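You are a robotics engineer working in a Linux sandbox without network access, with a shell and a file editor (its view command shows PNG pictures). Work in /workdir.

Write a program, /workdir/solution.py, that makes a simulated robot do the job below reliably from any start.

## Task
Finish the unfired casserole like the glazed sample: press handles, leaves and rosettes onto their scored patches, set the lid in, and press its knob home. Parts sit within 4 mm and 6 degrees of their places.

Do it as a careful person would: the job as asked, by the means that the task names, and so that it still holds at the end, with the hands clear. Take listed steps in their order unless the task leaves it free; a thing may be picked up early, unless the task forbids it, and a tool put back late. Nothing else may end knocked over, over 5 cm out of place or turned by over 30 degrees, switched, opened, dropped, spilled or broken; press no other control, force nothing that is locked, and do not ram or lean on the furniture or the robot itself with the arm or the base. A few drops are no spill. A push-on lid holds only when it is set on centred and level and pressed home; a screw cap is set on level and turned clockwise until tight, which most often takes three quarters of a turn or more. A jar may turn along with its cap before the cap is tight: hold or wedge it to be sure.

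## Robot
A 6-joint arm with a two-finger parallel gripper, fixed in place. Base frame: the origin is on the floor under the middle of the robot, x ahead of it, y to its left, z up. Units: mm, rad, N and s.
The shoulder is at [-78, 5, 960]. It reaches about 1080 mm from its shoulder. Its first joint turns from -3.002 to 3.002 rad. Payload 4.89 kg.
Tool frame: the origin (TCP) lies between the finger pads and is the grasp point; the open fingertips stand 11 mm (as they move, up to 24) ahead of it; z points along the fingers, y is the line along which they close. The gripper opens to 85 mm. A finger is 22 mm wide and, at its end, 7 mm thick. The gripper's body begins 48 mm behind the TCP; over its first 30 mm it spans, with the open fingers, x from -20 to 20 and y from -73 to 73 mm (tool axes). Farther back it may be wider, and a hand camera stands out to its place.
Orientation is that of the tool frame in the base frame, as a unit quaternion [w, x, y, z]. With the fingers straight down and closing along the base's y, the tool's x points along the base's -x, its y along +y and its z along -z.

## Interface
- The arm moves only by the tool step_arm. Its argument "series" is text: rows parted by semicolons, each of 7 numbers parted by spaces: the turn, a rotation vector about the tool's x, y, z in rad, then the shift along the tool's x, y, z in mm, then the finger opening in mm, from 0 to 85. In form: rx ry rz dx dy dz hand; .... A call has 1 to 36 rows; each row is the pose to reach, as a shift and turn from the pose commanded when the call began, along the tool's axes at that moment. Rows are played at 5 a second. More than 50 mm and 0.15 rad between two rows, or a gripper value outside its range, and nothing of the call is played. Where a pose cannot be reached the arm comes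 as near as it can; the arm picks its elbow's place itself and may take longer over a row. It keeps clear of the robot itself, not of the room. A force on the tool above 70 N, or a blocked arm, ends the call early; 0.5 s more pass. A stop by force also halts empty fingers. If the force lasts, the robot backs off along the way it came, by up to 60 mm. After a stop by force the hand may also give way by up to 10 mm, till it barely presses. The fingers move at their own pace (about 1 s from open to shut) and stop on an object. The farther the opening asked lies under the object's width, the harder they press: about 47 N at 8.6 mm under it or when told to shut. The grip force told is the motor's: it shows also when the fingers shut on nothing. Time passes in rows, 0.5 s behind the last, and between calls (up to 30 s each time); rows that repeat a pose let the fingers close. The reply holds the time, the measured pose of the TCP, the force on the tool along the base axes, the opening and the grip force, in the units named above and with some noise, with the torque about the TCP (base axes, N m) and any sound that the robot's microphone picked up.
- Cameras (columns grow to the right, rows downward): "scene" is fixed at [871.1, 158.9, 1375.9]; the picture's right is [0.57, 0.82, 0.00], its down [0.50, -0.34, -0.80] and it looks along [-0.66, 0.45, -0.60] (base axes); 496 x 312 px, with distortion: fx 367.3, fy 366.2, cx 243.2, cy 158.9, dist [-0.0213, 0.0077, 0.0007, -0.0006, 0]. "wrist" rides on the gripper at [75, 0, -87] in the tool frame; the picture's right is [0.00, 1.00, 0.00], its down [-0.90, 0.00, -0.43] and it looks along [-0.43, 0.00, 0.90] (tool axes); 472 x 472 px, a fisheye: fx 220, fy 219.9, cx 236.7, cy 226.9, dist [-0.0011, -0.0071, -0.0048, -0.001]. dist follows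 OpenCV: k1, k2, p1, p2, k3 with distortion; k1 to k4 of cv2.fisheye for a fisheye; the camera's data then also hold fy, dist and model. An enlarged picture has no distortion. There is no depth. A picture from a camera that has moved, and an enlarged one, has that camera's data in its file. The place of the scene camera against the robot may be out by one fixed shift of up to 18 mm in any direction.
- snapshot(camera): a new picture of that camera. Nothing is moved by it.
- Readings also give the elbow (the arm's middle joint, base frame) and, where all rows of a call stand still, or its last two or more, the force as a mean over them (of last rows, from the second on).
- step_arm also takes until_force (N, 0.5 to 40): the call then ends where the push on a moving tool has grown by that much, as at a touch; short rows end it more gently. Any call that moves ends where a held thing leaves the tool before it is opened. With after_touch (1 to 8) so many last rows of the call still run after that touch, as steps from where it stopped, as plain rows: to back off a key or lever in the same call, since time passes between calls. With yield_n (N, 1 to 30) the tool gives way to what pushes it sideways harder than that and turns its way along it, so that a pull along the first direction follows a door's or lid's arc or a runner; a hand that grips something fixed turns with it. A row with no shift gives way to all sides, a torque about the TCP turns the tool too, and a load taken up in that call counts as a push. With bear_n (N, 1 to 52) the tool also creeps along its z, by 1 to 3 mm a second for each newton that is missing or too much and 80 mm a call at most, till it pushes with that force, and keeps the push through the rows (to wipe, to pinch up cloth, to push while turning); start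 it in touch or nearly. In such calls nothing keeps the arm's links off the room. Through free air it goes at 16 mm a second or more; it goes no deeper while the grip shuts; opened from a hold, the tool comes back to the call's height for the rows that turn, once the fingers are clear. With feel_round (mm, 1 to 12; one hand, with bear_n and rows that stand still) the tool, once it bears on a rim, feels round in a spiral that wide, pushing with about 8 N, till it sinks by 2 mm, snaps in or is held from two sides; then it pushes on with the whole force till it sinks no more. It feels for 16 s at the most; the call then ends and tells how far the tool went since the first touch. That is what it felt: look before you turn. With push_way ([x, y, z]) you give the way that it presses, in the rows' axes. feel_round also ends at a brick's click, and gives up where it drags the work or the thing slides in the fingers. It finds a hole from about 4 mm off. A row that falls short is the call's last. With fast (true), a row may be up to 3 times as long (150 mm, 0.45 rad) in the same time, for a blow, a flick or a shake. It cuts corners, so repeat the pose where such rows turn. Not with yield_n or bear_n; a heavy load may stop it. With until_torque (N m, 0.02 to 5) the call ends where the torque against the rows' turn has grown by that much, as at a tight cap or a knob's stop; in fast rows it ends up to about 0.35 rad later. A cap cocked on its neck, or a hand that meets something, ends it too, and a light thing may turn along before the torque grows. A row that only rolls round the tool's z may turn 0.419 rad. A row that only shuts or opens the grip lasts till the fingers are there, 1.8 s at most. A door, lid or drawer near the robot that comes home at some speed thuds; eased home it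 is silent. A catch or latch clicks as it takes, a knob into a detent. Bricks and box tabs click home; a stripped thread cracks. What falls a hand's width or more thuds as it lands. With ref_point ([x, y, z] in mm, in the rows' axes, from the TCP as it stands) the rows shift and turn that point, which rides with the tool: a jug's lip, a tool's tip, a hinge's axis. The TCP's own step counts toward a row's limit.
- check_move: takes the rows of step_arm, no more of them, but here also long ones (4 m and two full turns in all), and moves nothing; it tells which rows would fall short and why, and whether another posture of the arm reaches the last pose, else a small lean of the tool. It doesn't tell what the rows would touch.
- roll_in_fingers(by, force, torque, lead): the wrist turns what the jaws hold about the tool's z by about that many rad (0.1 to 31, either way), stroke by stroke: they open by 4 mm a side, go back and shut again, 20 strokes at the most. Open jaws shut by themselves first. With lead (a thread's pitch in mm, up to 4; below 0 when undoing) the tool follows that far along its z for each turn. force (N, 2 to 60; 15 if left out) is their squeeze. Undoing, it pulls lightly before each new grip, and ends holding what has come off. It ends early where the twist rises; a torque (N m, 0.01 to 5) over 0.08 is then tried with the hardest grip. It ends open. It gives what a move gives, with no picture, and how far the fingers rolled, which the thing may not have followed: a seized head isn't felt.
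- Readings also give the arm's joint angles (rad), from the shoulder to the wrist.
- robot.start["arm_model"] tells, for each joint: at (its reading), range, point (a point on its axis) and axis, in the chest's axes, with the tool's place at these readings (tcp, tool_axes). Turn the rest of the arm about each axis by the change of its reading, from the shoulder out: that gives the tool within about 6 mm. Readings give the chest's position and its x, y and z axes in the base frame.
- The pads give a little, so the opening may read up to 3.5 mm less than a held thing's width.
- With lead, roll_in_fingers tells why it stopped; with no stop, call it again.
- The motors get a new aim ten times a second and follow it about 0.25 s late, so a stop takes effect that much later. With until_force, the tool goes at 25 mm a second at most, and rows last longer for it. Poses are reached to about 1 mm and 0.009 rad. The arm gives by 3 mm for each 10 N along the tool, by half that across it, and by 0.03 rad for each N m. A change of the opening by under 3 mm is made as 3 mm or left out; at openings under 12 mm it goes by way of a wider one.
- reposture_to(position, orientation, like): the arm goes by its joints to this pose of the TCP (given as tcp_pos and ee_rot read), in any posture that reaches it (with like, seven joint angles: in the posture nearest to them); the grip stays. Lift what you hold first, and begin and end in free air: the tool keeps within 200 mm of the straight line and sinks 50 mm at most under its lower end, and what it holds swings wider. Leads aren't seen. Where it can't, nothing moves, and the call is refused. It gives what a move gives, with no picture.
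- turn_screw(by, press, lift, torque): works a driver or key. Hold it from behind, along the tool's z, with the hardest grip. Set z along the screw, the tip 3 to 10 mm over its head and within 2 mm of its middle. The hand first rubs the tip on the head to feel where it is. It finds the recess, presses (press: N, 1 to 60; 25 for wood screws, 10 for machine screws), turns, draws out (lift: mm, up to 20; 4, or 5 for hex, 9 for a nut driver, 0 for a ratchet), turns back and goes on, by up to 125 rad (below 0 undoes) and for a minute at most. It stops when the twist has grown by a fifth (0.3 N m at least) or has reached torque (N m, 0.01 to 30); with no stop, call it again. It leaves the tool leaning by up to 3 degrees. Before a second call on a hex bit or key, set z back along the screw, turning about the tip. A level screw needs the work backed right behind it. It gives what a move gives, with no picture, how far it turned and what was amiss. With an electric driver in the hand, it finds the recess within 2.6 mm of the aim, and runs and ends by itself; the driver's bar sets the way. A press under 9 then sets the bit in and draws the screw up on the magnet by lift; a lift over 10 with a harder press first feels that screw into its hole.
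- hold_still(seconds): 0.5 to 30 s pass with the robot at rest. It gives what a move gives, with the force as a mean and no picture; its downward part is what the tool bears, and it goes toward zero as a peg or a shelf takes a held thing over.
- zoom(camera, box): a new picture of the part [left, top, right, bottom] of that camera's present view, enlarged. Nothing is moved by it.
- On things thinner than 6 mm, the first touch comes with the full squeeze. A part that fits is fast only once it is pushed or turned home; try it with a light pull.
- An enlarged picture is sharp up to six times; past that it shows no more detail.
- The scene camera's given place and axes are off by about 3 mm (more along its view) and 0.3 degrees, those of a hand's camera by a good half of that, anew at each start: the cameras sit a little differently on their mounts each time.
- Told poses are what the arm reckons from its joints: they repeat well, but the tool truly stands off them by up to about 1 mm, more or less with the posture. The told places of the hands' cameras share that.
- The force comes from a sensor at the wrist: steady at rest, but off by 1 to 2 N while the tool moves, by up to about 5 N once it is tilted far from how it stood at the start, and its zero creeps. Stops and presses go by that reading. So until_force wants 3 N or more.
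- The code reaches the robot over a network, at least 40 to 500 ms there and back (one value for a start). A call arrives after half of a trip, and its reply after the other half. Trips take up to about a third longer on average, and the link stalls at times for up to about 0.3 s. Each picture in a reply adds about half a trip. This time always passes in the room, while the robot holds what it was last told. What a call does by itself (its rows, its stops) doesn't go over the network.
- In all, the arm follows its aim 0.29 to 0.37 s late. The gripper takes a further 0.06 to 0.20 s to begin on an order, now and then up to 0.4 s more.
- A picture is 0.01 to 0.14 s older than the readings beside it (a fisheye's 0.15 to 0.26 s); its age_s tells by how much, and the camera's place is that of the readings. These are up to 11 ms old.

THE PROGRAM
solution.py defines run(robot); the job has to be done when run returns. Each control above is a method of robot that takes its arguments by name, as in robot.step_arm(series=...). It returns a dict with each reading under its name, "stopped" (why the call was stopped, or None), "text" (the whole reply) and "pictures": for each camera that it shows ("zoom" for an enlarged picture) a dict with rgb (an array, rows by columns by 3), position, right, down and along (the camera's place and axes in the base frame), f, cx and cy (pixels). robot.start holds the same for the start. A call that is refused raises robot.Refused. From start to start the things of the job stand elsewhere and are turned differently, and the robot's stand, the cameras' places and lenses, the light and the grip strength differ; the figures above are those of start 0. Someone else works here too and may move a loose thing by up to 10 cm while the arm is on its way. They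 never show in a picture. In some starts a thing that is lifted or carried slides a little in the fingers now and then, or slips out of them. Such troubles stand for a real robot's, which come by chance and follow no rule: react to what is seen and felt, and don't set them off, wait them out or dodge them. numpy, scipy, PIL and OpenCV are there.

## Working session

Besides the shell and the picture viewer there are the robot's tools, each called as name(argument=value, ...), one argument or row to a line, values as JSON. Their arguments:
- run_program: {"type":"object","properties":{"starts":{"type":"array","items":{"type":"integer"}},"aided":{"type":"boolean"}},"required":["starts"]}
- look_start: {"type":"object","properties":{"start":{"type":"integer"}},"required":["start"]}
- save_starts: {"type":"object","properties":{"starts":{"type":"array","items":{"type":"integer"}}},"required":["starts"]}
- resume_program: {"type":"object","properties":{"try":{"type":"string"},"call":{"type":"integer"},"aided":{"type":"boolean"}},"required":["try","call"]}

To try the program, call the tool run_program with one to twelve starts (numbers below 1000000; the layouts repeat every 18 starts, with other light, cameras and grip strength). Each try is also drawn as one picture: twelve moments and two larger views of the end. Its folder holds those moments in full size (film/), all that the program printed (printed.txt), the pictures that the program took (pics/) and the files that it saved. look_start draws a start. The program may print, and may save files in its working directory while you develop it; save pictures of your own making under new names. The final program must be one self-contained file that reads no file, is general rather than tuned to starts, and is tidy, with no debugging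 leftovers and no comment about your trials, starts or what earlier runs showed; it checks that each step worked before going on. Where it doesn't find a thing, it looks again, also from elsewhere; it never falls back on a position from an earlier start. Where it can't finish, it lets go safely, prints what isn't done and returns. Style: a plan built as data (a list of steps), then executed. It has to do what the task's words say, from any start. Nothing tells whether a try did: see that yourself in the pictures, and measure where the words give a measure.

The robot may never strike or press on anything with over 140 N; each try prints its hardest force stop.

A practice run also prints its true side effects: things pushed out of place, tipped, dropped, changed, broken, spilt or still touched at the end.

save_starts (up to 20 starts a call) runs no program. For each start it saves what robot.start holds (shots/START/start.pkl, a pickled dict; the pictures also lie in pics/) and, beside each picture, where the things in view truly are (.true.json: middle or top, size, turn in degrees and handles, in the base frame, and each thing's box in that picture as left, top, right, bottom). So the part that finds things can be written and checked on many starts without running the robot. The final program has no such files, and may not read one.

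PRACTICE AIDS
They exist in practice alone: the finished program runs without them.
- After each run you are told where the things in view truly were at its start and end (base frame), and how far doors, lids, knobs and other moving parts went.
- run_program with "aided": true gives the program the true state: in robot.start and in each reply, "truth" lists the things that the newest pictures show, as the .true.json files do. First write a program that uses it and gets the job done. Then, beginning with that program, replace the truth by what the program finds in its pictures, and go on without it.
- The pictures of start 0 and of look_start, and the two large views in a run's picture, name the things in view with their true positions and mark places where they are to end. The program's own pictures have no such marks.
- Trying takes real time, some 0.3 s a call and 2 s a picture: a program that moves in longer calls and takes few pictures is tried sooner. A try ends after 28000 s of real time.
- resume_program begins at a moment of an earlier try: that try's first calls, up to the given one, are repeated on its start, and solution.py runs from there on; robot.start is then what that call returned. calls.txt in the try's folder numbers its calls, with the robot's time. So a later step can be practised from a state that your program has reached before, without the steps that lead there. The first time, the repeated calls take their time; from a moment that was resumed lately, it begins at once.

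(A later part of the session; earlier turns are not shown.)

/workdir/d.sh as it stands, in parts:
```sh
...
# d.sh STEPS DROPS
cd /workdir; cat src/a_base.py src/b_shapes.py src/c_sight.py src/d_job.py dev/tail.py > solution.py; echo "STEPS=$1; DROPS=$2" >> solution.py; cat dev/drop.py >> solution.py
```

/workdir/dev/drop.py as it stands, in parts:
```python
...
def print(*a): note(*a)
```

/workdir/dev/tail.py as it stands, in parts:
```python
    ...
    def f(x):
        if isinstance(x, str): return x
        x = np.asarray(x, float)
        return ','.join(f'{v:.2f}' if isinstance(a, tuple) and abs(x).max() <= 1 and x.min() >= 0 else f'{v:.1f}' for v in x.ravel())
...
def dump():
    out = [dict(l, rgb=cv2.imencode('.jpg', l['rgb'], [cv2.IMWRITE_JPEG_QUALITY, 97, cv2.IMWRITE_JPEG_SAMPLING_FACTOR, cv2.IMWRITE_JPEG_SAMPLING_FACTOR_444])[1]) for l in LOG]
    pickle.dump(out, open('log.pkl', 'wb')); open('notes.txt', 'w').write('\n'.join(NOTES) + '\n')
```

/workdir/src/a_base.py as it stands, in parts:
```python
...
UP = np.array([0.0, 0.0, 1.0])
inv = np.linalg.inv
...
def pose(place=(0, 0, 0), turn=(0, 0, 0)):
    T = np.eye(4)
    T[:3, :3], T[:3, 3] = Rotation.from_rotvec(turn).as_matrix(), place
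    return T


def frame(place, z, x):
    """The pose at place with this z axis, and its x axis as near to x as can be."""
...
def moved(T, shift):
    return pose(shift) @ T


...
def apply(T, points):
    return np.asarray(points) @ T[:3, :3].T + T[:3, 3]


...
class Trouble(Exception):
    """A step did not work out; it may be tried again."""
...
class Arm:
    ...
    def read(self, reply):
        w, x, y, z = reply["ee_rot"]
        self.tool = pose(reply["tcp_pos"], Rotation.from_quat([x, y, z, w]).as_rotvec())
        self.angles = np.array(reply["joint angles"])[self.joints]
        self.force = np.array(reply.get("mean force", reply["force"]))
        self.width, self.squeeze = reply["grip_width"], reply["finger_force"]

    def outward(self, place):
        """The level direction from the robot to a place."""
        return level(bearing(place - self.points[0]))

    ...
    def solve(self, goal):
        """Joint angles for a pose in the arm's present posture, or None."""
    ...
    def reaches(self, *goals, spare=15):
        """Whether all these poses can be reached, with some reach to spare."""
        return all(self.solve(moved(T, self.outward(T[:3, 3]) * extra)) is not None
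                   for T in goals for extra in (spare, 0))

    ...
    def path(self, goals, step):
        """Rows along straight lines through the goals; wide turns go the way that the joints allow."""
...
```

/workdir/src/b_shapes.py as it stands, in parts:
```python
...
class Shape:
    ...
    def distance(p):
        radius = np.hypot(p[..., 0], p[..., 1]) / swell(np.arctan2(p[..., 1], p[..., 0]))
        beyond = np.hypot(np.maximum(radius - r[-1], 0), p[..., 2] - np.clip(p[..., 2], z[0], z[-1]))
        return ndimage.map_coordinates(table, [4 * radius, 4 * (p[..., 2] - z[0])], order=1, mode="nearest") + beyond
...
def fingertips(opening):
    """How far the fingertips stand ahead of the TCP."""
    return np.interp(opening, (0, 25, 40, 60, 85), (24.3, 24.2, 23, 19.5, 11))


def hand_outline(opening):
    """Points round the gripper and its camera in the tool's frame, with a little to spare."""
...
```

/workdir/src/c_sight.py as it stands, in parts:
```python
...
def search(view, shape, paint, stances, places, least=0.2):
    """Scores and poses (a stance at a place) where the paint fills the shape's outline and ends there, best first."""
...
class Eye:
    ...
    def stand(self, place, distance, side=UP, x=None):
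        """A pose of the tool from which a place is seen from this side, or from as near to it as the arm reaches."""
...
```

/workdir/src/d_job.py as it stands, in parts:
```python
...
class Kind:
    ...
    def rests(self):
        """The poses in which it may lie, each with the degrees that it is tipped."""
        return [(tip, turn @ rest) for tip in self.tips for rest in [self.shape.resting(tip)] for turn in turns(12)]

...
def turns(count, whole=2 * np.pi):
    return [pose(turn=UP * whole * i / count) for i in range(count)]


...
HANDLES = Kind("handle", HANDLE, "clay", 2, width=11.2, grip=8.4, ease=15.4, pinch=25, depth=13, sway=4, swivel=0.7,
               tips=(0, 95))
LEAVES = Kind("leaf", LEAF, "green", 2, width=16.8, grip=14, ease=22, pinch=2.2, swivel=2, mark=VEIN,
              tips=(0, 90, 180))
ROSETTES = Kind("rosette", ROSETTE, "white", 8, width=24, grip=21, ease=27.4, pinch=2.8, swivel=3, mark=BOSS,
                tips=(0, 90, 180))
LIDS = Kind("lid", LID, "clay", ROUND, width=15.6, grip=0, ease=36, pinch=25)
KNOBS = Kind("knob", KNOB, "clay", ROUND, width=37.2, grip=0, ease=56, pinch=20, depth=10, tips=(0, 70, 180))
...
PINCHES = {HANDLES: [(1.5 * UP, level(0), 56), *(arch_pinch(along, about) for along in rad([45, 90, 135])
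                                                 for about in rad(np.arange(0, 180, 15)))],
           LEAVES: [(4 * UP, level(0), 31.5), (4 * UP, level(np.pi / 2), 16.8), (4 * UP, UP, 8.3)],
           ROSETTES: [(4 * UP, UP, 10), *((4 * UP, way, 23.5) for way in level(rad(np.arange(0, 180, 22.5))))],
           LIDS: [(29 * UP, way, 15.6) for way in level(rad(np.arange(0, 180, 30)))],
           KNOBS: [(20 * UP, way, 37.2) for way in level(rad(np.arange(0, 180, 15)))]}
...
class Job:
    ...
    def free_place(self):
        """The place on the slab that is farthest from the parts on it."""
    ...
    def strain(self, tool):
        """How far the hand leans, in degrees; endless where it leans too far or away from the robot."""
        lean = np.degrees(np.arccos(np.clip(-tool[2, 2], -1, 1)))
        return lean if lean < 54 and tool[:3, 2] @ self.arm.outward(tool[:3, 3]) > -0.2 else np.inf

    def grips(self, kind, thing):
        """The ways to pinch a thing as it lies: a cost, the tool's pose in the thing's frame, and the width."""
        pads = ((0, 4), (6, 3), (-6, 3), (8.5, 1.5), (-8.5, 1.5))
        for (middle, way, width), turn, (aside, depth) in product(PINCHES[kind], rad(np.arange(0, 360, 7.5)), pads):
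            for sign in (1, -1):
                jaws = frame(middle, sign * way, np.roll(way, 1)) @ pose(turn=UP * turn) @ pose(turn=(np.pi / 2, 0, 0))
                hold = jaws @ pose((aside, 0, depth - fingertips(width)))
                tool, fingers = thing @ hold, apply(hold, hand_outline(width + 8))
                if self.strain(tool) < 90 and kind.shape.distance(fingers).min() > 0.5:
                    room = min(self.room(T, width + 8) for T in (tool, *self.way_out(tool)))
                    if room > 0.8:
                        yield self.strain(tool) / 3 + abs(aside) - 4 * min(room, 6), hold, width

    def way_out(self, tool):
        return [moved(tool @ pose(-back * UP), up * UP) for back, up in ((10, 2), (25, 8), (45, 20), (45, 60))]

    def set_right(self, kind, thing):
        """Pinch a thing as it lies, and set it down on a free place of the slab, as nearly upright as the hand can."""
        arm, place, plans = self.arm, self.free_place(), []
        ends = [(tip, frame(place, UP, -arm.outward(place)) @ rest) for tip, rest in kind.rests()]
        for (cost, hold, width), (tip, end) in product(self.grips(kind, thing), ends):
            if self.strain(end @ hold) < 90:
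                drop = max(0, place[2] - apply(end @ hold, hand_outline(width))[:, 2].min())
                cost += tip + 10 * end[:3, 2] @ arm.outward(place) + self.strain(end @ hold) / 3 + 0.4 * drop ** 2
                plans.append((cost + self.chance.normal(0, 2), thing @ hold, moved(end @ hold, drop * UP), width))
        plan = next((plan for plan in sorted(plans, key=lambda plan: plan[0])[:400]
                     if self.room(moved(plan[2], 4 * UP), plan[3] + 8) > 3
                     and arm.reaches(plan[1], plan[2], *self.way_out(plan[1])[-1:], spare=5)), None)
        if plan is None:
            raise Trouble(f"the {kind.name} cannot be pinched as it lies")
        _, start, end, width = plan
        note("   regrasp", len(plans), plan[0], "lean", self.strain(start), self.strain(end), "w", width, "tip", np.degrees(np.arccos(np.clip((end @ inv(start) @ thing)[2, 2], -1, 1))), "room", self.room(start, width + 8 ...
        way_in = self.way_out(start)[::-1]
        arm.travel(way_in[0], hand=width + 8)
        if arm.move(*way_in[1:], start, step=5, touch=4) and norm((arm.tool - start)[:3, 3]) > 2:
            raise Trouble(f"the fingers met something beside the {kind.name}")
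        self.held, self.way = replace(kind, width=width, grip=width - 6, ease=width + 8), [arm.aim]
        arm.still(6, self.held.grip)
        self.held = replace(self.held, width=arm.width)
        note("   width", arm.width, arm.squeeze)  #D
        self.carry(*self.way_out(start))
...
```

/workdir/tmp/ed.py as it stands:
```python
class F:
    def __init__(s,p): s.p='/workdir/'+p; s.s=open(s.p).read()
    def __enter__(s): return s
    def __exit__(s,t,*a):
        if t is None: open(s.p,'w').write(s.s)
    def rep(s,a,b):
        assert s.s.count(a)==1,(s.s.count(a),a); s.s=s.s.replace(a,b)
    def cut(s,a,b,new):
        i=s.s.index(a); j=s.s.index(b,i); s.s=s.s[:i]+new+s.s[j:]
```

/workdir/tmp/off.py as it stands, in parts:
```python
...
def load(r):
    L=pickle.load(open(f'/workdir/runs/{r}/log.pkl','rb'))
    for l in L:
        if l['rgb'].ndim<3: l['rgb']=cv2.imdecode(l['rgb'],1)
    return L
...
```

run_program(
  starts=[100,101,102,103],
  aided=true,
)

```text
start 100: the program ran to its end; ended at 3700 s after 1418 calls; force stops 0; side effects: cas rosette0 on the floor; picture: runs/069_start100/film.png
truly, at the start (base frame, mm): loop handle middle [555.0, 568.0, 780.0], turned 41.0 degrees; loop handle middle [607.0, 508.0, 780.0], turned 41.0 degrees; clay leaf middle [494.0, 516.0, 769.0], turned -49.0 degrees; clay leaf middle [546.0, 455.0, 769.0], turned -49.0 degrees; clay rosette middle [434.0, 464.0, 769.0], turned -49.0 degrees; clay rosette middle [486.0, 403.0, 769.0], turned -49.0 degrees; knobless lid middle [301.0, 934.0, 757.0], turned 103.0 degrees; clay knob middle [143.0, 748.0, 754.0], turned -154.0 degrees; white witness cone middle [33.0, 839.0, 774.0], turned -45.0 degrees; pink witness cone middle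 [58.0, 864.0, 774.0], turned -45.0 degrees; unfired casserole middle [385.0, 675.0, 803.0], turned -45.0 degrees; dark cone rack middle [57.0, 863.0, 748.0], turned 45.0 degrees; yellow witness cone middle [84.0, 890.0, 774.0], turned -45.0 degrees; three-point stilt middle [-44.0, 911.0, 746.0], turned -45.0 degrees
truly, at the end (base frame, mm): loop handle middle [316.0, 744.0, 844.0], turned 44.0 degrees; loop handle middle [453.0, 604.0, 843.0], turned 44.0 degrees; clay leaf middle [398.0, 585.0, 836.0], turned -171.0 degrees; clay leaf middle [404.0, 512.0, 744.0], turned -128.0 degrees; clay rosette middle [343.0, 594.0, 836.0], turned 63.0 degrees; knobless lid middle [384.0, 674.0, 873.0], turned -102.0 degrees; clay knob middle [434.0, 470.0, 779.0], turned 19.0 degrees; slate slab middle [520.0, 486.0, 752.0], turned -49.0 degrees; unfired casserole middle [385.0, 674.0, 803.0], turned -46.0 degrees; red tape gun middle [704.0, 342.0, 769.0], turned 55.0 degrees
truly, parts that move: brown carton left top flap turns from 90 (shut) to 0 (open) degrees: 0 at the start, 0 to 0 on the way, 0 at the end; brown carton left wall turns from 90 (shut) to 0 (open) degrees: 2 at the start, 2 to 2 on the way, 2 at the end; brown carton front top flap turns from 90 (shut) to 0 (open) degrees: 0 at the start, 0 to 0 on the way, 0 at the end; brown carton left bottom flap turns from 90 (shut) to 0 (open) degrees: 0 at the start, 0 to 0 on the way, 0 at the end; brown carton front bottom flap turns from 90 (shut) to 0 (open) degrees: 0 at the start, 0 to 0 on the way, 0 at the end

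start 101: the program ran to its end; ended at 3374 s after 1388 calls; force stops 0; side effects: cas rosette0 on the floor; picture: runs/069_start101/film.png
truly, at the start (base frame, mm): loop handle middle [449.0, 622.0, 780.0], turned 45.0 degrees; loop handle middle [507.0, 566.0, 780.0], turned 45.0 degrees; clay leaf middle [393.0, 565.0, 769.0], turned -45.0 degrees; clay leaf middle [450.0, 509.0, 769.0], turned -45.0 degrees; clay rosette middle [337.0, 508.0, 769.0], turned -45.0 degrees; clay rosette middle [394.0, 452.0, 769.0], turned -45.0 degrees; knobless lid middle [66.0, 824.0, 757.0], turned -137.0 degrees; clay knob middle [231.0, 955.0, 754.0], turned -113.0 degrees; red tape gun middle [598.0, 377.0, 769.0], turned 55.0 degrees; slate slab middle [422.0, 537.0, 752.0], turned -45.0 degrees; brown carton left bottom flap middle [684.0, 140.0, 748.0], turned to 0.0 degrees (shut 90.0, open 0.0); brown carton left wall middle [739.0, 195.0, 748.0], turned to 2.0 degrees (shut 90.0, open 0.0); brown carton front bottom flap middle [699.0, 119.0, 742.0], turned to 0.0 degrees (shut 90.0, open 0.0)
truly, at the end (base frame, mm): loop handle middle [351.0, 639.0, 843.0], turned 45.0 degrees; loop handle middle [368.0, 622.0, 753.0], turned 42.0 degrees; clay leaf middle [496.0, 563.0, 769.0], turned 82.0 degrees; clay leaf middle [294.0, 618.0, 836.0], turned -171.0 degrees; clay rosette middle [240.0, 627.0, 836.0], turned 63.0 degrees; knobless lid middle [281.0, 706.0, 873.0], turned -160.0 degrees; clay knob middle [281.0, 706.0, 893.0], turned -87.0 degrees; unfired casserole middle [281.0, 707.0, 803.0], turned -45.0 degrees; slate slab middle [422.0, 537.0, 752.0], turned -45.0 degrees; glazed sample middle [421.0, 1022.0, 929.0],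 turned -45.0 degrees
truly, parts that move: brown carton left bottom flap turns from 90 (shut) to 0 (open) degrees: 0 at the start, 0 to 0 on the way, 0 at the end; brown carton left wall turns from 90 (shut) to 0 (open) degrees: 2 at the start, 2 to 2 on the way, 2 at the end; brown carton front bottom flap turns from 90 (shut) to 0 (open) degrees: 0 at the start, 0 to 0 on the way, 0 at the end; brown carton left top flap turns from 90 (shut) to 0 (open) degrees: 0 at the start, 0 to 0 on the way, 0 at the end; brown carton front top flap turns from 90 (shut) to 0 (open) degrees: 0 at the start, 0 to 0 on the way, 0 at the end

start 102: the program ran to its end; ended at 2298 s after 980 calls; force stops 0; side effects: none; picture: runs/069_start102/film.png
truly, at the start (base frame, mm): loop handle middle [497.0, 464.0, 780.0], turned 44.0 degrees; loop handle middle [552.0, 407.0, 780.0], turned 44.0 degrees; clay leaf middle [439.0, 409.0, 769.0], turned -46.0 degrees; clay leaf middle [495.0, 351.0, 769.0], turned -46.0 degrees; clay rosette middle [382.0, 353.0, 769.0], turned -46.0 degrees; clay rosette middle [437.0, 296.0, 769.0], turned -46.0 degrees; knobless lid middle [277.0, 818.0, 757.0], turned 151.0 degrees; clay knob middle [201.0, 676.0, 754.0], turned -179.0 degrees; red tape gun middle [668.0, 235.0, 769.0], turned 55.0 degrees; brown carton left bottom flap middle [755.0, -2.0, 748.0], turned to 0.0 degrees (shut 90.0, open 0.0); brown carton front bottom flap middle [770.0, -22.0, 742.0], turned to 0.0 degrees (shut 90.0, open 0.0); brown carton left wall middle [810.0, 53.0, 748.0], turned to 2.0 degrees (shut 90.0, open 0.0); brown carton middle [827.0, 35.0, 742.0], turned -45.0 degrees; brown carton left top flap middle [864.0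, 108.0, 748.0], turned to 0.0 degrees (shut 90.0, open 0.0); slate slab middle [467.0, 380.0, 752.0], turned -46.0 degrees
truly, at the end (base frame, mm): loop handle middle [280.0, 639.0, 844.0], turned -135.0 degrees; loop handle middle [418.0, 499.0, 844.0], turned 45.0 degrees; clay leaf middle [363.0, 480.0, 836.0], turned -171.0 degrees; clay leaf middle [373.0, 420.0, 744.0], turned 48.0 degrees; clay rosette middle [309.0, 489.0, 836.0], turned 66.0 degrees; clay rosette middle [269.0, 528.0, 836.0], turned 83.0 degrees; knobless lid middle [349.0, 569.0, 873.0], turned 133.0 degrees; clay knob middle [397.0, 685.0, 757.0], turned 168.0 degrees; slate slab middle [467.0, 380.0, 752.0], turned -46.0 degrees; unfired casserole middle [349.0, 569.0, 803.0], turned -45.0 degrees; red tape gun middle [668.0, 235.0, 769.0], turned 55.0 degrees
truly, parts that move: brown carton left bottom flap turns from 90 (shut) to 0 (open) degrees: 0 at the start, 0 to 0 on the way, 0 at the end; brown carton front bottom flap turns from 90 (shut) to 0 (open) degrees: 0 at the start, 0 to 0 on the way, 0 at the end; brown carton left wall turns from 90 (shut) to 0 (open) degrees: 2 at the start, 2 to 2 on the way, 2 at the end; brown carton left top flap turns from 90 (shut) to 0 (open) degrees: 0 at the start, 0 to 0 on the way, 0 at the end; brown carton front top flap turns from 90 (shut) to 0 (open) degrees: 0 at the start, 0 to 0 on the way, 0 at the end

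start 103: the program ran to its end; ended at 3394 s after 1385 calls; force stops 0; side effects: cas knob on the floor; picture: runs/069_start103/film.png
truly, at the start (base frame, mm): loop handle middle [444.0, 605.0, 780.0], turned 45.0 degrees; loop handle middle [500.0, 548.0, 780.0], turned 45.0 degrees; clay leaf middle [387.0, 548.0, 769.0], turned -45.0 degrees; clay leaf middle [444.0, 491.0, 769.0], turned -45.0 degrees; clay rosette middle [331.0, 491.0, 769.0], turned -45.0 degrees; clay rosette middle [387.0, 435.0, 769.0], turned -45.0 degrees; knobless lid middle [164.0, 916.0, 757.0], turned 65.0 degrees; clay knob middle [57.0, 639.0, 754.0], turned -125.0 degrees; red tape gun middle [562.0, 342.0, 769.0], turned 55.0 degrees; slate slab middle [416.0, 520.0, 752.0], turned -45.0 degrees; unfired casserole middle [244.0, 675.0, 803.0], turned -45.0 degrees
truly, at the end (base frame, mm): loop handle middle [174.0, 743.0, 844.0], turned 46.0 degrees; clay leaf middle [257.0, 584.0, 836.0], turned -168.0 degrees; clay leaf middle [277.0, 542.0, 744.0], turned 79.0 degrees; clay rosette middle [202.0, 593.0, 836.0], turned 64.0 degrees; clay rosette middle [163.0, 631.0, 836.0], turned 83.0 degrees; knobless lid middle [243.0, 673.0, 873.0], turned 49.0 degrees; clay knob middle [641.0, -123.0, 14.0], turned -31.0 degrees; glazed sample middle [385.0, 986.0, 929.0], turned -45.0 degrees; unfired casserole middle [243.0, 673.0, 803.0], turned -44.0 degrees; sample plinth middle [385.0, 986.0, 795.0], turned -45.0 degrees; little red pot middle [16.0, 1030.0, 769.0], turned -45.0 degrees; yellow witness cone middle [-58.0, 890.0, 774.0], turned -45.0 degrees; pink witness cone middle [-83.0, 864.0, 774.0], turned -45.0 degrees; dark cone rack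 middle [-85.0, 863.0, 748.0], turned 45.0 degrees; white witness cone middle [-109.0, 839.0, 774.0], turned -45.0 degrees; little red lid middle [-110.0, 965.0, 753.0], turned -45.0 degrees
truly, parts that move: brown carton left top flap turns from 90 (shut) to 0 (open) degrees: 0 at the start, 0 to 0 on the way, 0 at the end; brown carton left wall turns from 90 (shut) to 0 (open) degrees: 2 at the start, 2 to 2 on the way, 2 at the end; brown carton front top flap turns from 90 (shut) to 0 (open) degrees: 0 at the start, 0 to 0 on the way, 0 at the end; brown carton left bottom flap turns from 90 (shut) to 0 (open) degrees: 0 at the start, 0 to 0 on the way, 0 at the end
```

```bash
cd /workdir; cat > tmp/dn.py <<'E'
import sys,glob,re
N=int(sys.argv[2]) if len(sys.argv)>2 else 12
for d in sorted(glob.glob(f'runs/{sys.argv[1]}*')):
    print('##',d[5:]); cur=[]
    for l in open(d+'/notes.txt'):
        l=l.strip()
        if not re.search(r'DROP|=====|: |Error|locate|truly|regrasp|^width|^found',l) or 'heard' in l or 'by the test' in l: continue
        l=re.sub(r'^(press on the \w+ \w+|set the lid in|press the knob home): ','!',l)
        if l.startswith('locate'):
            w=l.split(); l=f"loc {re.sub(r'[.]\d+','',w[2])} t{float(w[3]):.0f} m{w[4]} {w[-2]}"
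        elif l.startswith('truly'): l='e'+l.split()[-3]
        elif l.startswith('found'): l='found'
        elif l.startswith('regrasp'):
            w=l.split(); l=f"RG {float(w[4]):.0f}/{float(w[5]):.0f} w{w[7]} t{float(w[9]):.0f} r{w[11]}"
        elif l.startswith('width'): w=l.split(); l=f"={w[1]} {w[-1]}"
        elif l.startswith('DROP'): w=l.split(); l=f"DROP {re.sub(r'[.]\d+','',w[5])} {w[-1]}"
        if l.startswith('====='):
            w=l.split(); ok=w[-3]=='OK'
            print(' *',w[-5],w[-4],w[-3],'|',' '.join(cur[:N]) if not ok or len(sys.argv)>3 else f"{sum(c.startswith('RG') for c in cur)} regrasps "+' '.join(c for c in cur if c[0]=='!')); cur=[]
        else: cur.append(l)
E
python tmp/dn.py 069 18
```

```text
## 069_start100
 * first handle OK | 0 regrasps 
 * second handle OK | 1 regrasps 
 * first leaf OK | 0 regrasps 
 * second leaf FAILED | loc 403,513,743 t0 m1.1 #89 e-0.8,0.0,-0.8 !the leaf cannot be pinched as it lies #90 c202 loc 403,513,743 t1 m1.1 #102 e-1.0,0.0,-0.7 RG 1/0 w31.5 t0 r1.6 =32.0 c229 DROP 396,517,792 c230 loc 402,511,743 t2 m1.0 #116 e-1.5,-0.1,-0.5 !the leaf cannot be pinched as it lies #117 c258 loc 402,511,743 t1 m1.0 #129 e-1.7,-0.2,-0.3 !the leaf cannot be pinched as it lies #130 c281 loc 402,512,743 t0 m1.0 #141 e-1.7,0.1,-0.5 loc 402,512,743 t1 m1.0 #143 e-1.4,0.2,-0.9
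 * first rosette OK | 0 regrasps 
 * second rosette FAILED | loc 326,444,744 t79 m0.12 #281 !the arm fell short #294 c628 loc 27,839,755 t87 m0.39 #347 !no loose rosette was found #364 c712 loc 492,288,739 t92 m0.33 #379 !no loose rosette was found #435 c800 loc 680,498,754 t69 m0.22 #467 !the arm fell short #473 c850 !a place to look from is out of reach #540 c929
 * lid in OK | 1 regrasps 
 * knob home FAILED | found DROP 142,748,900 c1007 loc 217,768,752 t180 m1.00 #583 RG 0/0 w37.2 t180 r6.1 =38.0 c1034 found !the knob is not where it was #587 c1049 loc 521,482,777 t179 m0.97 #600 e-1.9,0.6,-1.4 RG 1/0 w37.2 t180 r3.5 =37.6 c1075 found !the knob is not where it was #604 c1089 loc 432,470,777 t179 m0.96 #617 e-1.1,0.2,-1.5 RG 1/1 w37.2 t180 r5.9 =37.6 c1115 loc 524,485,778 t179 m0.96 #631
## 069_start101
 * first handle OK | 0 regrasps 
 * second handle FAILED | loc 367,620,752 t144 m0.87 #39 e-0.7,-1.2,-0.6 !the handle cannot be pinched as it lies #40 c84 loc 367,620,752 t144 m0.91 #57 e-0.9,-1.2,-0.7 !the handle cannot be pinched as it lies #58 c111 loc 367,620,752 t145 m0.89 #75 e-0.9,-1.1,-0.7 !the handle cannot be pinched as it lies #76 c138 loc 367,620,752 t145 m0.89 #93 e-0.7,-1.1,-0.5 !the handle cannot be pinched as it lies #94 c165 loc 367,620,752 t145 m0.89 #111 e-1.0,-1.1,-0.9 loc 367,621,752 t145 m0.86 #113 e-0.9,-1.0,-0.8 loc 367,620,752 t145 m0.89 #115 e-0.8,-1.1,-0.7
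 * first leaf OK | 0 regrasps 
 * second leaf FAILED | found DROP 308,559,789 c534 loc 292,572,743 t178 m0.98 #291 e-0.4,-1.1,-0.8 !the leaf cannot be pinched as it lies #292 c560 loc 292,572,743 t179 m0.98 #303 e-0.3,-1.1,-0.9 RG 23/22 w31.5 t180 r1.2 =32.0 c586 loc 422,533,768 t178 m0.98 #311 e-0.2,-1.1,-0.9 RG 2/0 w16.8 t180 r1.6 =16.8 c614 loc 503,554,767 t177 m0.98 #321 e-1.2,-0.8,-1.2 RG 3/0 w31.5 t180 r1.5 =32.0 c642 loc 420,531,768 t178 m0.98 #330
 * first rosette OK | 0 regrasps 
 * second rosette FAILED | !no loose rosette was found #501 c1011 !a place to look from is out of reach #575 c1097 loc 387,312,745 t74 m0.23 #603 !the arm fell short #604 c1138 !a place to look from is out of reach #673 c1219 !no loose rosette was found #745 c1303
 * lid in OK | 0 regrasps 
 * knob home OK | 0 regrasps 
## 069_start102
 * first handle OK | 2 regrasps !the handle is not where it was #8 c16 !the fingers met something beside the handle #15 c30
 * second handle OK | 2 regrasps 
 * first leaf OK | 0 regrasps 
 * second leaf FAILED | loc 372,420,743 t5 m0.96 #138 e-0.7,0.9,-0.5 !the leaf cannot be pinched as it lies #139 c289 loc 372,421,743 t2 m1.0 #154 e-0.6,1.0,-0.1 !the leaf cannot be pinched as it lies #155 c314 loc 372,420,743 t2 m0.98 #169 e-0.6,0.9,-0.5 !the leaf cannot be pinched as it lies #170 c338 loc 372,420,743 t3 m1.0 #184 e-0.6,0.9,-0.2 !the leaf cannot be pinched as it lies #185 c362 loc 372,420,744 t2 m1.1 #198 e-0.7,0.8,0.0 loc 372,420,743 t2 m1.1 #200 e-0.8,0.8,-0.1 loc 372,420,744 t2 m1.1 #202 e-0.7,0.7,0.2
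 * first rosette OK | 0 regrasps 
 * second rosette OK | 6 regrasps !the rosette cannot be set upright #375 c810
 * lid in OK | 0 regrasps 
 * knob home FAILED | found DROP 201,676,900 c897 loc 397,685,757 t68 m0.73 #421 e0.29,0.95,0.06 !the knob cannot be pinched as it lies #422 c919 loc 397,685,756 t70 m0.72 #435 e0.2,0.9,-0.6 !the knob cannot be pinched as it lies #436 c939 loc 397,685,756 t70 m0.74 #449 e0.1,0.8,-0.6 !the knob cannot be pinched as it lies #450 c959 loc 397,685,756 t69 m0.76 #463 e0.1,0.9,-0.2 !the knob cannot be pinched as it lies #464 c979
## 069_start103
 * first handle OK | 0 regrasps 
 * second handle FAILED | loc 319,581,749 t116 m0.88 #37 e0.3,0.7,-0.3 !the handle cannot be pinched as it lies #38 c79 loc 319,581,749 t117 m0.87 #55 e0.2,0.9,-0.7 RG 31/7 w16.0 t95 r0.92 =15.6 c111 DROP 316,560,814 c112 loc 316,565,753 t142 m0.89 #73 e-0.0,1.1,0.2 RG 17/48 w56.0 t95 r5.3 =58.4 c150 loc 466,569,771 t98 m0.98 #87 e-0.0,1.5,-0.6 RG 1/2 w56.0 t95 r5.9 =58.4 c183 loc 389,493,771 t96 m0.98 #101 e-0.2,0.6,-0.3
 * first leaf OK | 0 regrasps 
 * second leaf FAILED | loc 266,528,748 t86 m0.97 #291 e0.39,0.87,0.75 !the leaf cannot be pinched as it lies #292 c667 loc 266,529,748 t87 m0.99 #305 e0.49,0.99,0.48 !the leaf cannot be pinched as it lies #306 c691 loc 266,528,748 t87 m0.99 #319 e0.50,0.92,0.40 !the leaf cannot be pinched as it lies #320 c715 loc 266,529,748 t87 m0.99 #333 e0.60,0.97,0.39 !the leaf cannot be pinched as it lies #334 c739 loc 266,529,748 t87 m0.99 #347 e0.5,1.2,0.2 loc 266,529,748 t87 m0.98 #349 e0.6,1.2,0.5 loc 266,529,748 t87 m0.97 #351 e0.5,1.1,0.4
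 * first rosette OK | 0 regrasps 
 * second rosette OK | 1 regrasps 
 * lid in OK | 0 regrasps !it slipped out of the fingers #471 c1040
 * knob home FAILED | found DROP 181,662,922 c1080 loc 172,761,763 t84 m0.28 #501 loc 186,751,754 t92 m0.56 #503 loc 210,764,768 t81 m0.51 #505 loc 9,791,753 t179 m1.00 #518 RG 0/0 w37.2 t180 r5.7 =37.2 c1133 found !the knob is not where it was #522 c1147 loc 415,519,778 t179 m0.97 #535 e-0.1,1.1,-0.6 RG 0/0 w37.2 t180 r4.4 =37.6 c1173 found !the knob is not where it was #539 c1187 loc 327,498,778 t180 m0.96 #552 RG 0/0 w37.2 t180 r5.8
```

save_starts(
  starts=[100,101,102,103],
)

```text
shots/100: start.pkl, pics/000_scene.true.json, pics/000_wrist.true.json
shots/101: start.pkl, pics/000_scene.true.json, pics/000_wrist.true.json
shots/102: start.pkl, pics/000_scene.true.json, pics/000_wrist.true.json
shots/103: start.pkl, pics/000_scene.true.json, pics/000_wrist.true.json
```

```bash
cd /workdir; grep -h -A2 "DROP 4" runs/069_start10[01]/notes.txt; python tmp/sh.py 069_start100:88,89,90+069_start101:38,39,290+069_start102:137,420,421+069_start103:36,290,292 4 330
```

```text
DROP 4.0 row 27.0 38.0 319.0,549.9,810.1 #238 c536
      heard: thud, thud #238 c537
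press on the first rosette: dropped by the test #238 c537
--
DROP 4.0 row 27.0 38.0 214.9,579.3,799.6 #410 c883
      heard: thud #410 c884
press on the first rosette: dropped by the test #410 c884
```

View /workdir/tmp/m.png

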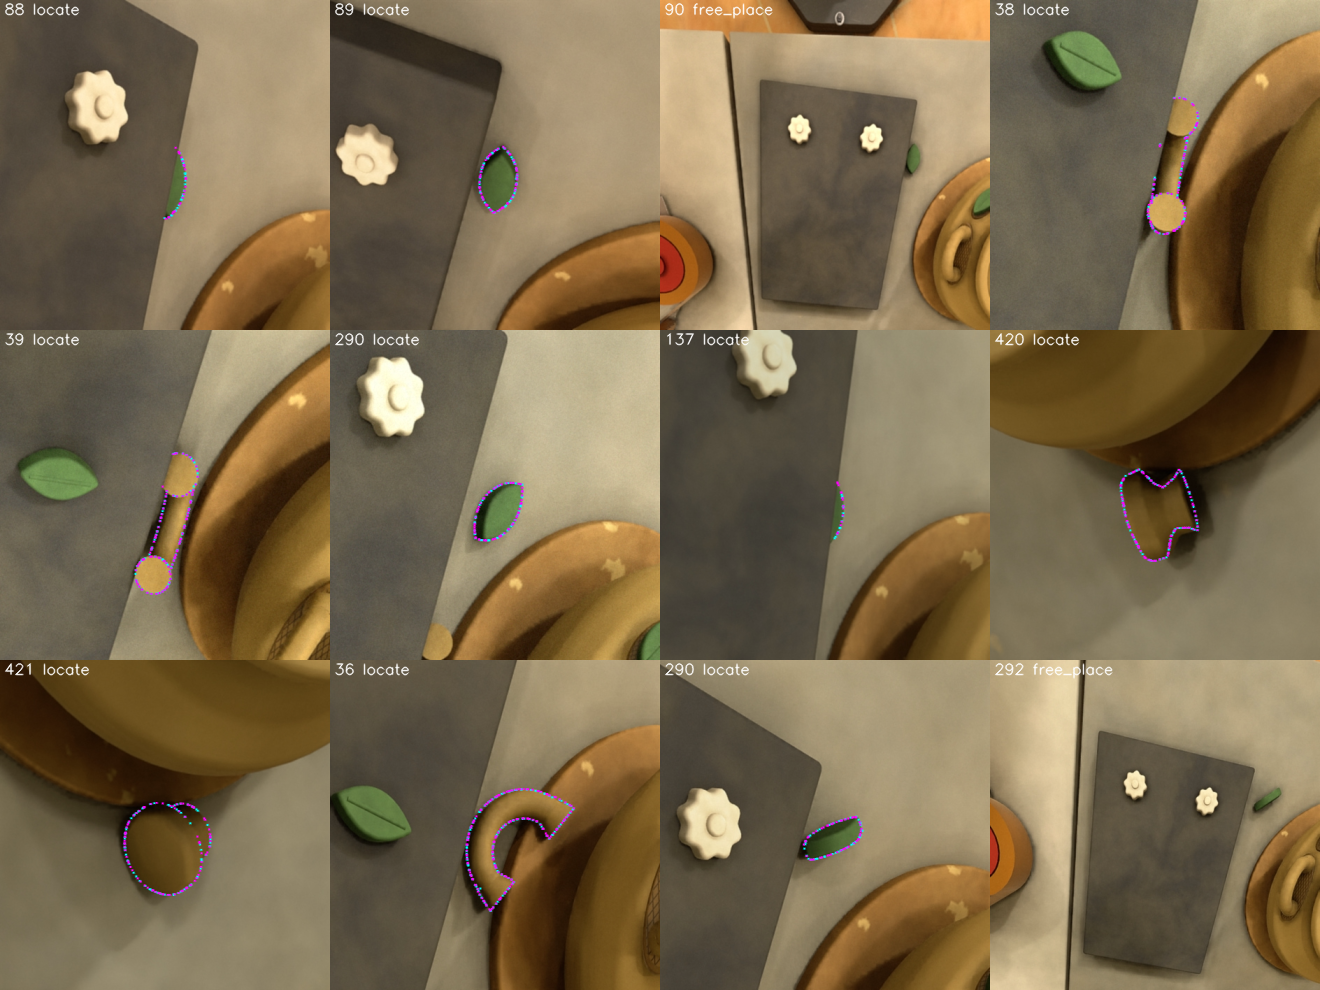

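```bash
cd /workdir; cat > tmp/mkcases.py <<'E'
exec(open('/workdir/tmp/off.py').read().split('def tpot')[0])
import os
cases=pickle.load(open('tmp/cases.pkl','rb')) if os.path.exists('tmp/cases.pkl') else []
for d in sorted(glob.glob(f'runs/{sys.argv[1]}*')):
    L=pickle.load(open(d+'/log.pkl','rb')); slab=[T for l in L for s,T,_,_ in l['fits'] if s=='SLAB'][0]; seen=[]
    for line in open(d+'/notes.txt'):
        w=line.split()
        if w and w[0]=='locate' and float(w[4])>0.7:
            i=int(w[-2][1:]); s,T,g,c=L[i]['fits'][-1]
            onslab=(abs(apply(inv(slab),T[:3,3])[:2])<(80,115)).all(); key=(s,round(float(w[3])/45),'slab' if onslab else tuple((T[:2,3]//25)))
            if key in seen: continue
            seen.append(key); cases.append((d[5:],i,s,T,c))
pickle.dump(cases,open('tmp/cases.pkl','wb')); print(len(cases))
E
python tmp/mkcases.py 069
python - <<'E'
exec(open('tmp/ed.py').read())
with F('src/d_job.py') as f:
    f.cut("    def grips(","        way_in =",'''    def grips(self, kind, thing):
        """The ways to pinch a thing as it lies: a cost, the tool's pose in the thing's frame, and the width."""
        pads = ((0, 5), (0, 2), (6, 2), (-6, 2), (8.5, 1), (-8.5, 1))
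        for (middle, way, width), sign, turn in product(PINCHES[kind], (1, -1), turns(48)):
            jaws = frame(middle, sign * way, np.roll(way, 1)) @ turn @ pose(turn=(np.pi / 2, 0, 0))
            for aside, depth in pads * bool(self.strain(thing @ jaws) < 90):
                hold = jaws @ pose((aside, 0, depth - fingertips(width)))
                if kind.shape.distance(apply(hold, hand_outline(width + 8))).min() > 0.5:
                    room = min(self.room(T, width + 8) for T in (thing @ hold, *self.way_out(thing @ hold)))
                    if room > 0.3:
                        yield self.strain(thing @ hold) / 3 + abs(aside) - depth - 3 * min(room, 5), hold, width

    def way_out(self, tool):
        return [moved(tool @ pose(-back * UP), up * UP) for back, up in ((10, 2), (25, 8), (45, 20), (45, 60))]

    def plan_regrasp(self, kind, thing, place):
        """The tool's poses that take a thing from where it lies to the most upright rest at place, and the width."""
        arm, plans = self.arm, []
        ends = [(tip, frame(place, UP, -arm.outward(place)) @ rest) for tip, rest in kind.rests()]
        for (cost, hold, width), (tip, end) in product(self.grips(kind, thing), ends):
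            if self.strain(end @ hold) < 90:
                drop = max(0, place[2] - apply(end @ hold, hand_outline(width))[:, 2].min())
                cost += tip + 10 * end[:3, 2] @ arm.outward(place) + self.strain(end @ hold) / 3 + 0.2 * drop ** 2
                plans.append((cost + self.chance.normal(0, 1), thing @ hold, moved(end @ hold, drop * UP), width))
        for _, start, end, width in sorted(plans, key=lambda plan: plan[0])[:400]:
            if self.room(moved(end, 4 * UP), width + 8) > 3 and arm.reaches(start, end, self.way_out(start)[-1], spare=5):
                note("   regrasp", len(plans), _, "lean", self.strain(start), self.strain(end), "w", width, "tip", np.degrees(np.arccos(np.clip((end @ inv(start) @ thing)[2, 2], -1, 1))), "room", self.room(start, width + 8))  #D
                return start, end, width
        raise Trouble(f"the {kind.name} cannot be pinched as it lies")

    def set_right(self, kind, thing):
        """Pinch a thing as it lies, and set it down on a free place of the slab, as nearly upright as the hand can."""
        arm, place = self.arm, self.free_place()
        start, end, width = self.plan_regrasp(kind, thing, place)
''')
E
cat > tmp/pl.py <<'E'
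exec(open('/workdir/tmp/off.py').read().split('def tpot')[0]); exec(open('/workdir/src/d_job.py').read())
LOG=[]; tag=lambda:''
def note(*a): print(*[x if isinstance(x,str) else np.round(x,1) for x in a],end=' ')
K={'HANDLE':HANDLES,'LEAF':LEAVES,'ROSETTE':ROSETTES,'LID':LIDS,'KNOB':KNOBS}
def job(case):
    r,i,s,T,c=case
    class R: start=pickle.load(open(f'shots/{r.split("start")[1]}/start.pkl','rb'))
    j=Job(R); j.slab,j.pot=c[0][1],c[1][1]; j.solids=lambda:[(globals()[a],b) for a,b in c]
    j.arm.angles=j.arm.solve(j.eye.stand(j.slab[:3,3],400)); return j
cases=pickle.load(open('tmp/cases.pkl','rb'))
if __name__=='__main__':
  for n,case in enumerate(cases):
    if len(sys.argv)>1 and str(n) not in sys.argv[1:]: continue
    r,i,s,T,c=case; j=job(case); k=K[s]; t=time.time()
    if hasattr(j,'settled'): T=j.settled(k,T)
    print(n,r[-3:],i,s,k.middle(T),round(np.degrees(np.arccos(T[2,2]))),end=' ')
    try: j.plan_regrasp(k,T,apply(j.slab,UP*25))
    except Trouble as e: print('NONE grips',len(list(j.grips(k,T))),end=' ')
    print(round(time.time()-t,1),'s')
E
python tmp/pl.py
```

```text
25
0 100 37 HANDLE [553.1 568.6 779.6] 0    regrasp 10389 -21.8 lean 0.4 0.0 w 11.4 tip 0.0 room 12.6 4.9 s
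1 100 89 LEAF [403.2 513.  743.2] 0    regrasp 24 2.9 lean 0.5 0.0 w 31.5 tip 0.0 room 0.8 0.6 s
2 100 156 LEAF [402.3 511.7 743.3] 27 NONE grips 0 1.1 s
3 100 557 LID [366.6 723.  882.9] 0    regrasp 4606 -21.7 lean 0.4 0.0 w 15.6 tip 0.0 room 22.9 1.8 s
4 100 583 KNOB [217.5 768.7 752.7] 180    regrasp 7701 161.1 lean 0.4 0.0 w 37.2 tip 180.0 room 5.7 5.0 s
5 100 600 KNOB [521.1 482.6 777.6] 179    regrasp 9294 160.6 lean 1.1 0.5 w 37.2 tip 180.0 room 5.5 5.2 s
6 101 39 HANDLE [367.3 620.8 752.4] 144 NONE grips 5 4.9 s
7 101 291 LEAF [292.6 572.9 743.2] 178    regrasp 84 174.9 lean 2.2 0.0 w 31.5 tip 180.0 room 0.9 0.5 s
8 101 311 LEAF [422.8 533.9 768.1] 178    regrasp 563 175.1 lean 2.4 0.0 w 16.8 tip 180.0 room 0.8 0.5 s
9 102 32 HANDLE [520.1 406.6 780.5] 1    regrasp 13199 -21.3 lean 0.8 0.0 w 11.4 tip 0.0 room 19.5 4.7 s
10 102 138 LEAF [372.3 420.9 743.5] 5 NONE grips 0 1.2 s
11 102 265 LEAF [372.  421.  743.3] 177 NONE grips 0 1.2 s
12 102 300 ROSETTE [303.8 429.1 744.2] 179    regrasp 1275 123.1 lean 44.9 45.0 w 23.5 tip 90.0 room 1.7 2.6 s
13 102 318 ROSETTE [283.2 431.5 744.2] 179    regrasp 1590 169.4 lean 1.1 0.0 w 23.5 tip 180.0 room 2.3 2.7 s
14 102 332 ROSETTE [465.8 380.  769.5] 180    regrasp 4252 167.1 lean 0.5 0.0 w 23.5 tip 180.0 room 2.9 3.1 s
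15 102 360 ROSETTE [470.4 383.3 777. ] 90    regrasp 2020 54.9 lean 46.7 43.4 w 23.5 tip 0.0 room 1.0 1.6 s
16 102 421 KNOB [397.3 685.9 757.1] 68 NONE grips 0 4.0 s
17 103 37 HANDLE [319.3 581.7 749.7] 116    regrasp 90 87.4 lean 20.8 2.5 w 56 tip 95.0 room 0.4 1.8 s
18 103 73 HANDLE [316.  565.1 753.2] 142    regrasp 42 99.7 lean 17.0 47.5 w 56 tip 95.0 room 5.5 2.8 s
19 103 87 HANDLE [466.  569.5 771.4] 98    regrasp 1997 64.9 lean 0.9 2.5 w 56 tip 95.0 room 4.9 2.2 s
20 103 291 LEAF [266.4 528.9 748.7] 86 NONE grips 0 1.1 s
21 103 347 LEAF [266.5 529.2 748.2] 87 NONE grips 0 1.1 s
22 103 449 ROSETTE [198.5 579.9 754.7] 179    regrasp 672 178.7 lean 20.4 20.9 w 23.5 tip 180.0 room 4.3 2.5 s
23 103 518 KNOB [  9.9 791.4 753.7] 179    regrasp 9955 161.5 lean 0.3 0.5 w 37.2 tip 180.0 room 6.7 5.7 s
24 103 535 KNOB [415.9 519.1 778.4] 179    regrasp 9666 160.6 lean 1.1 0.5 w 37.2 tip 180.0 room 6.3 5.7 s
```

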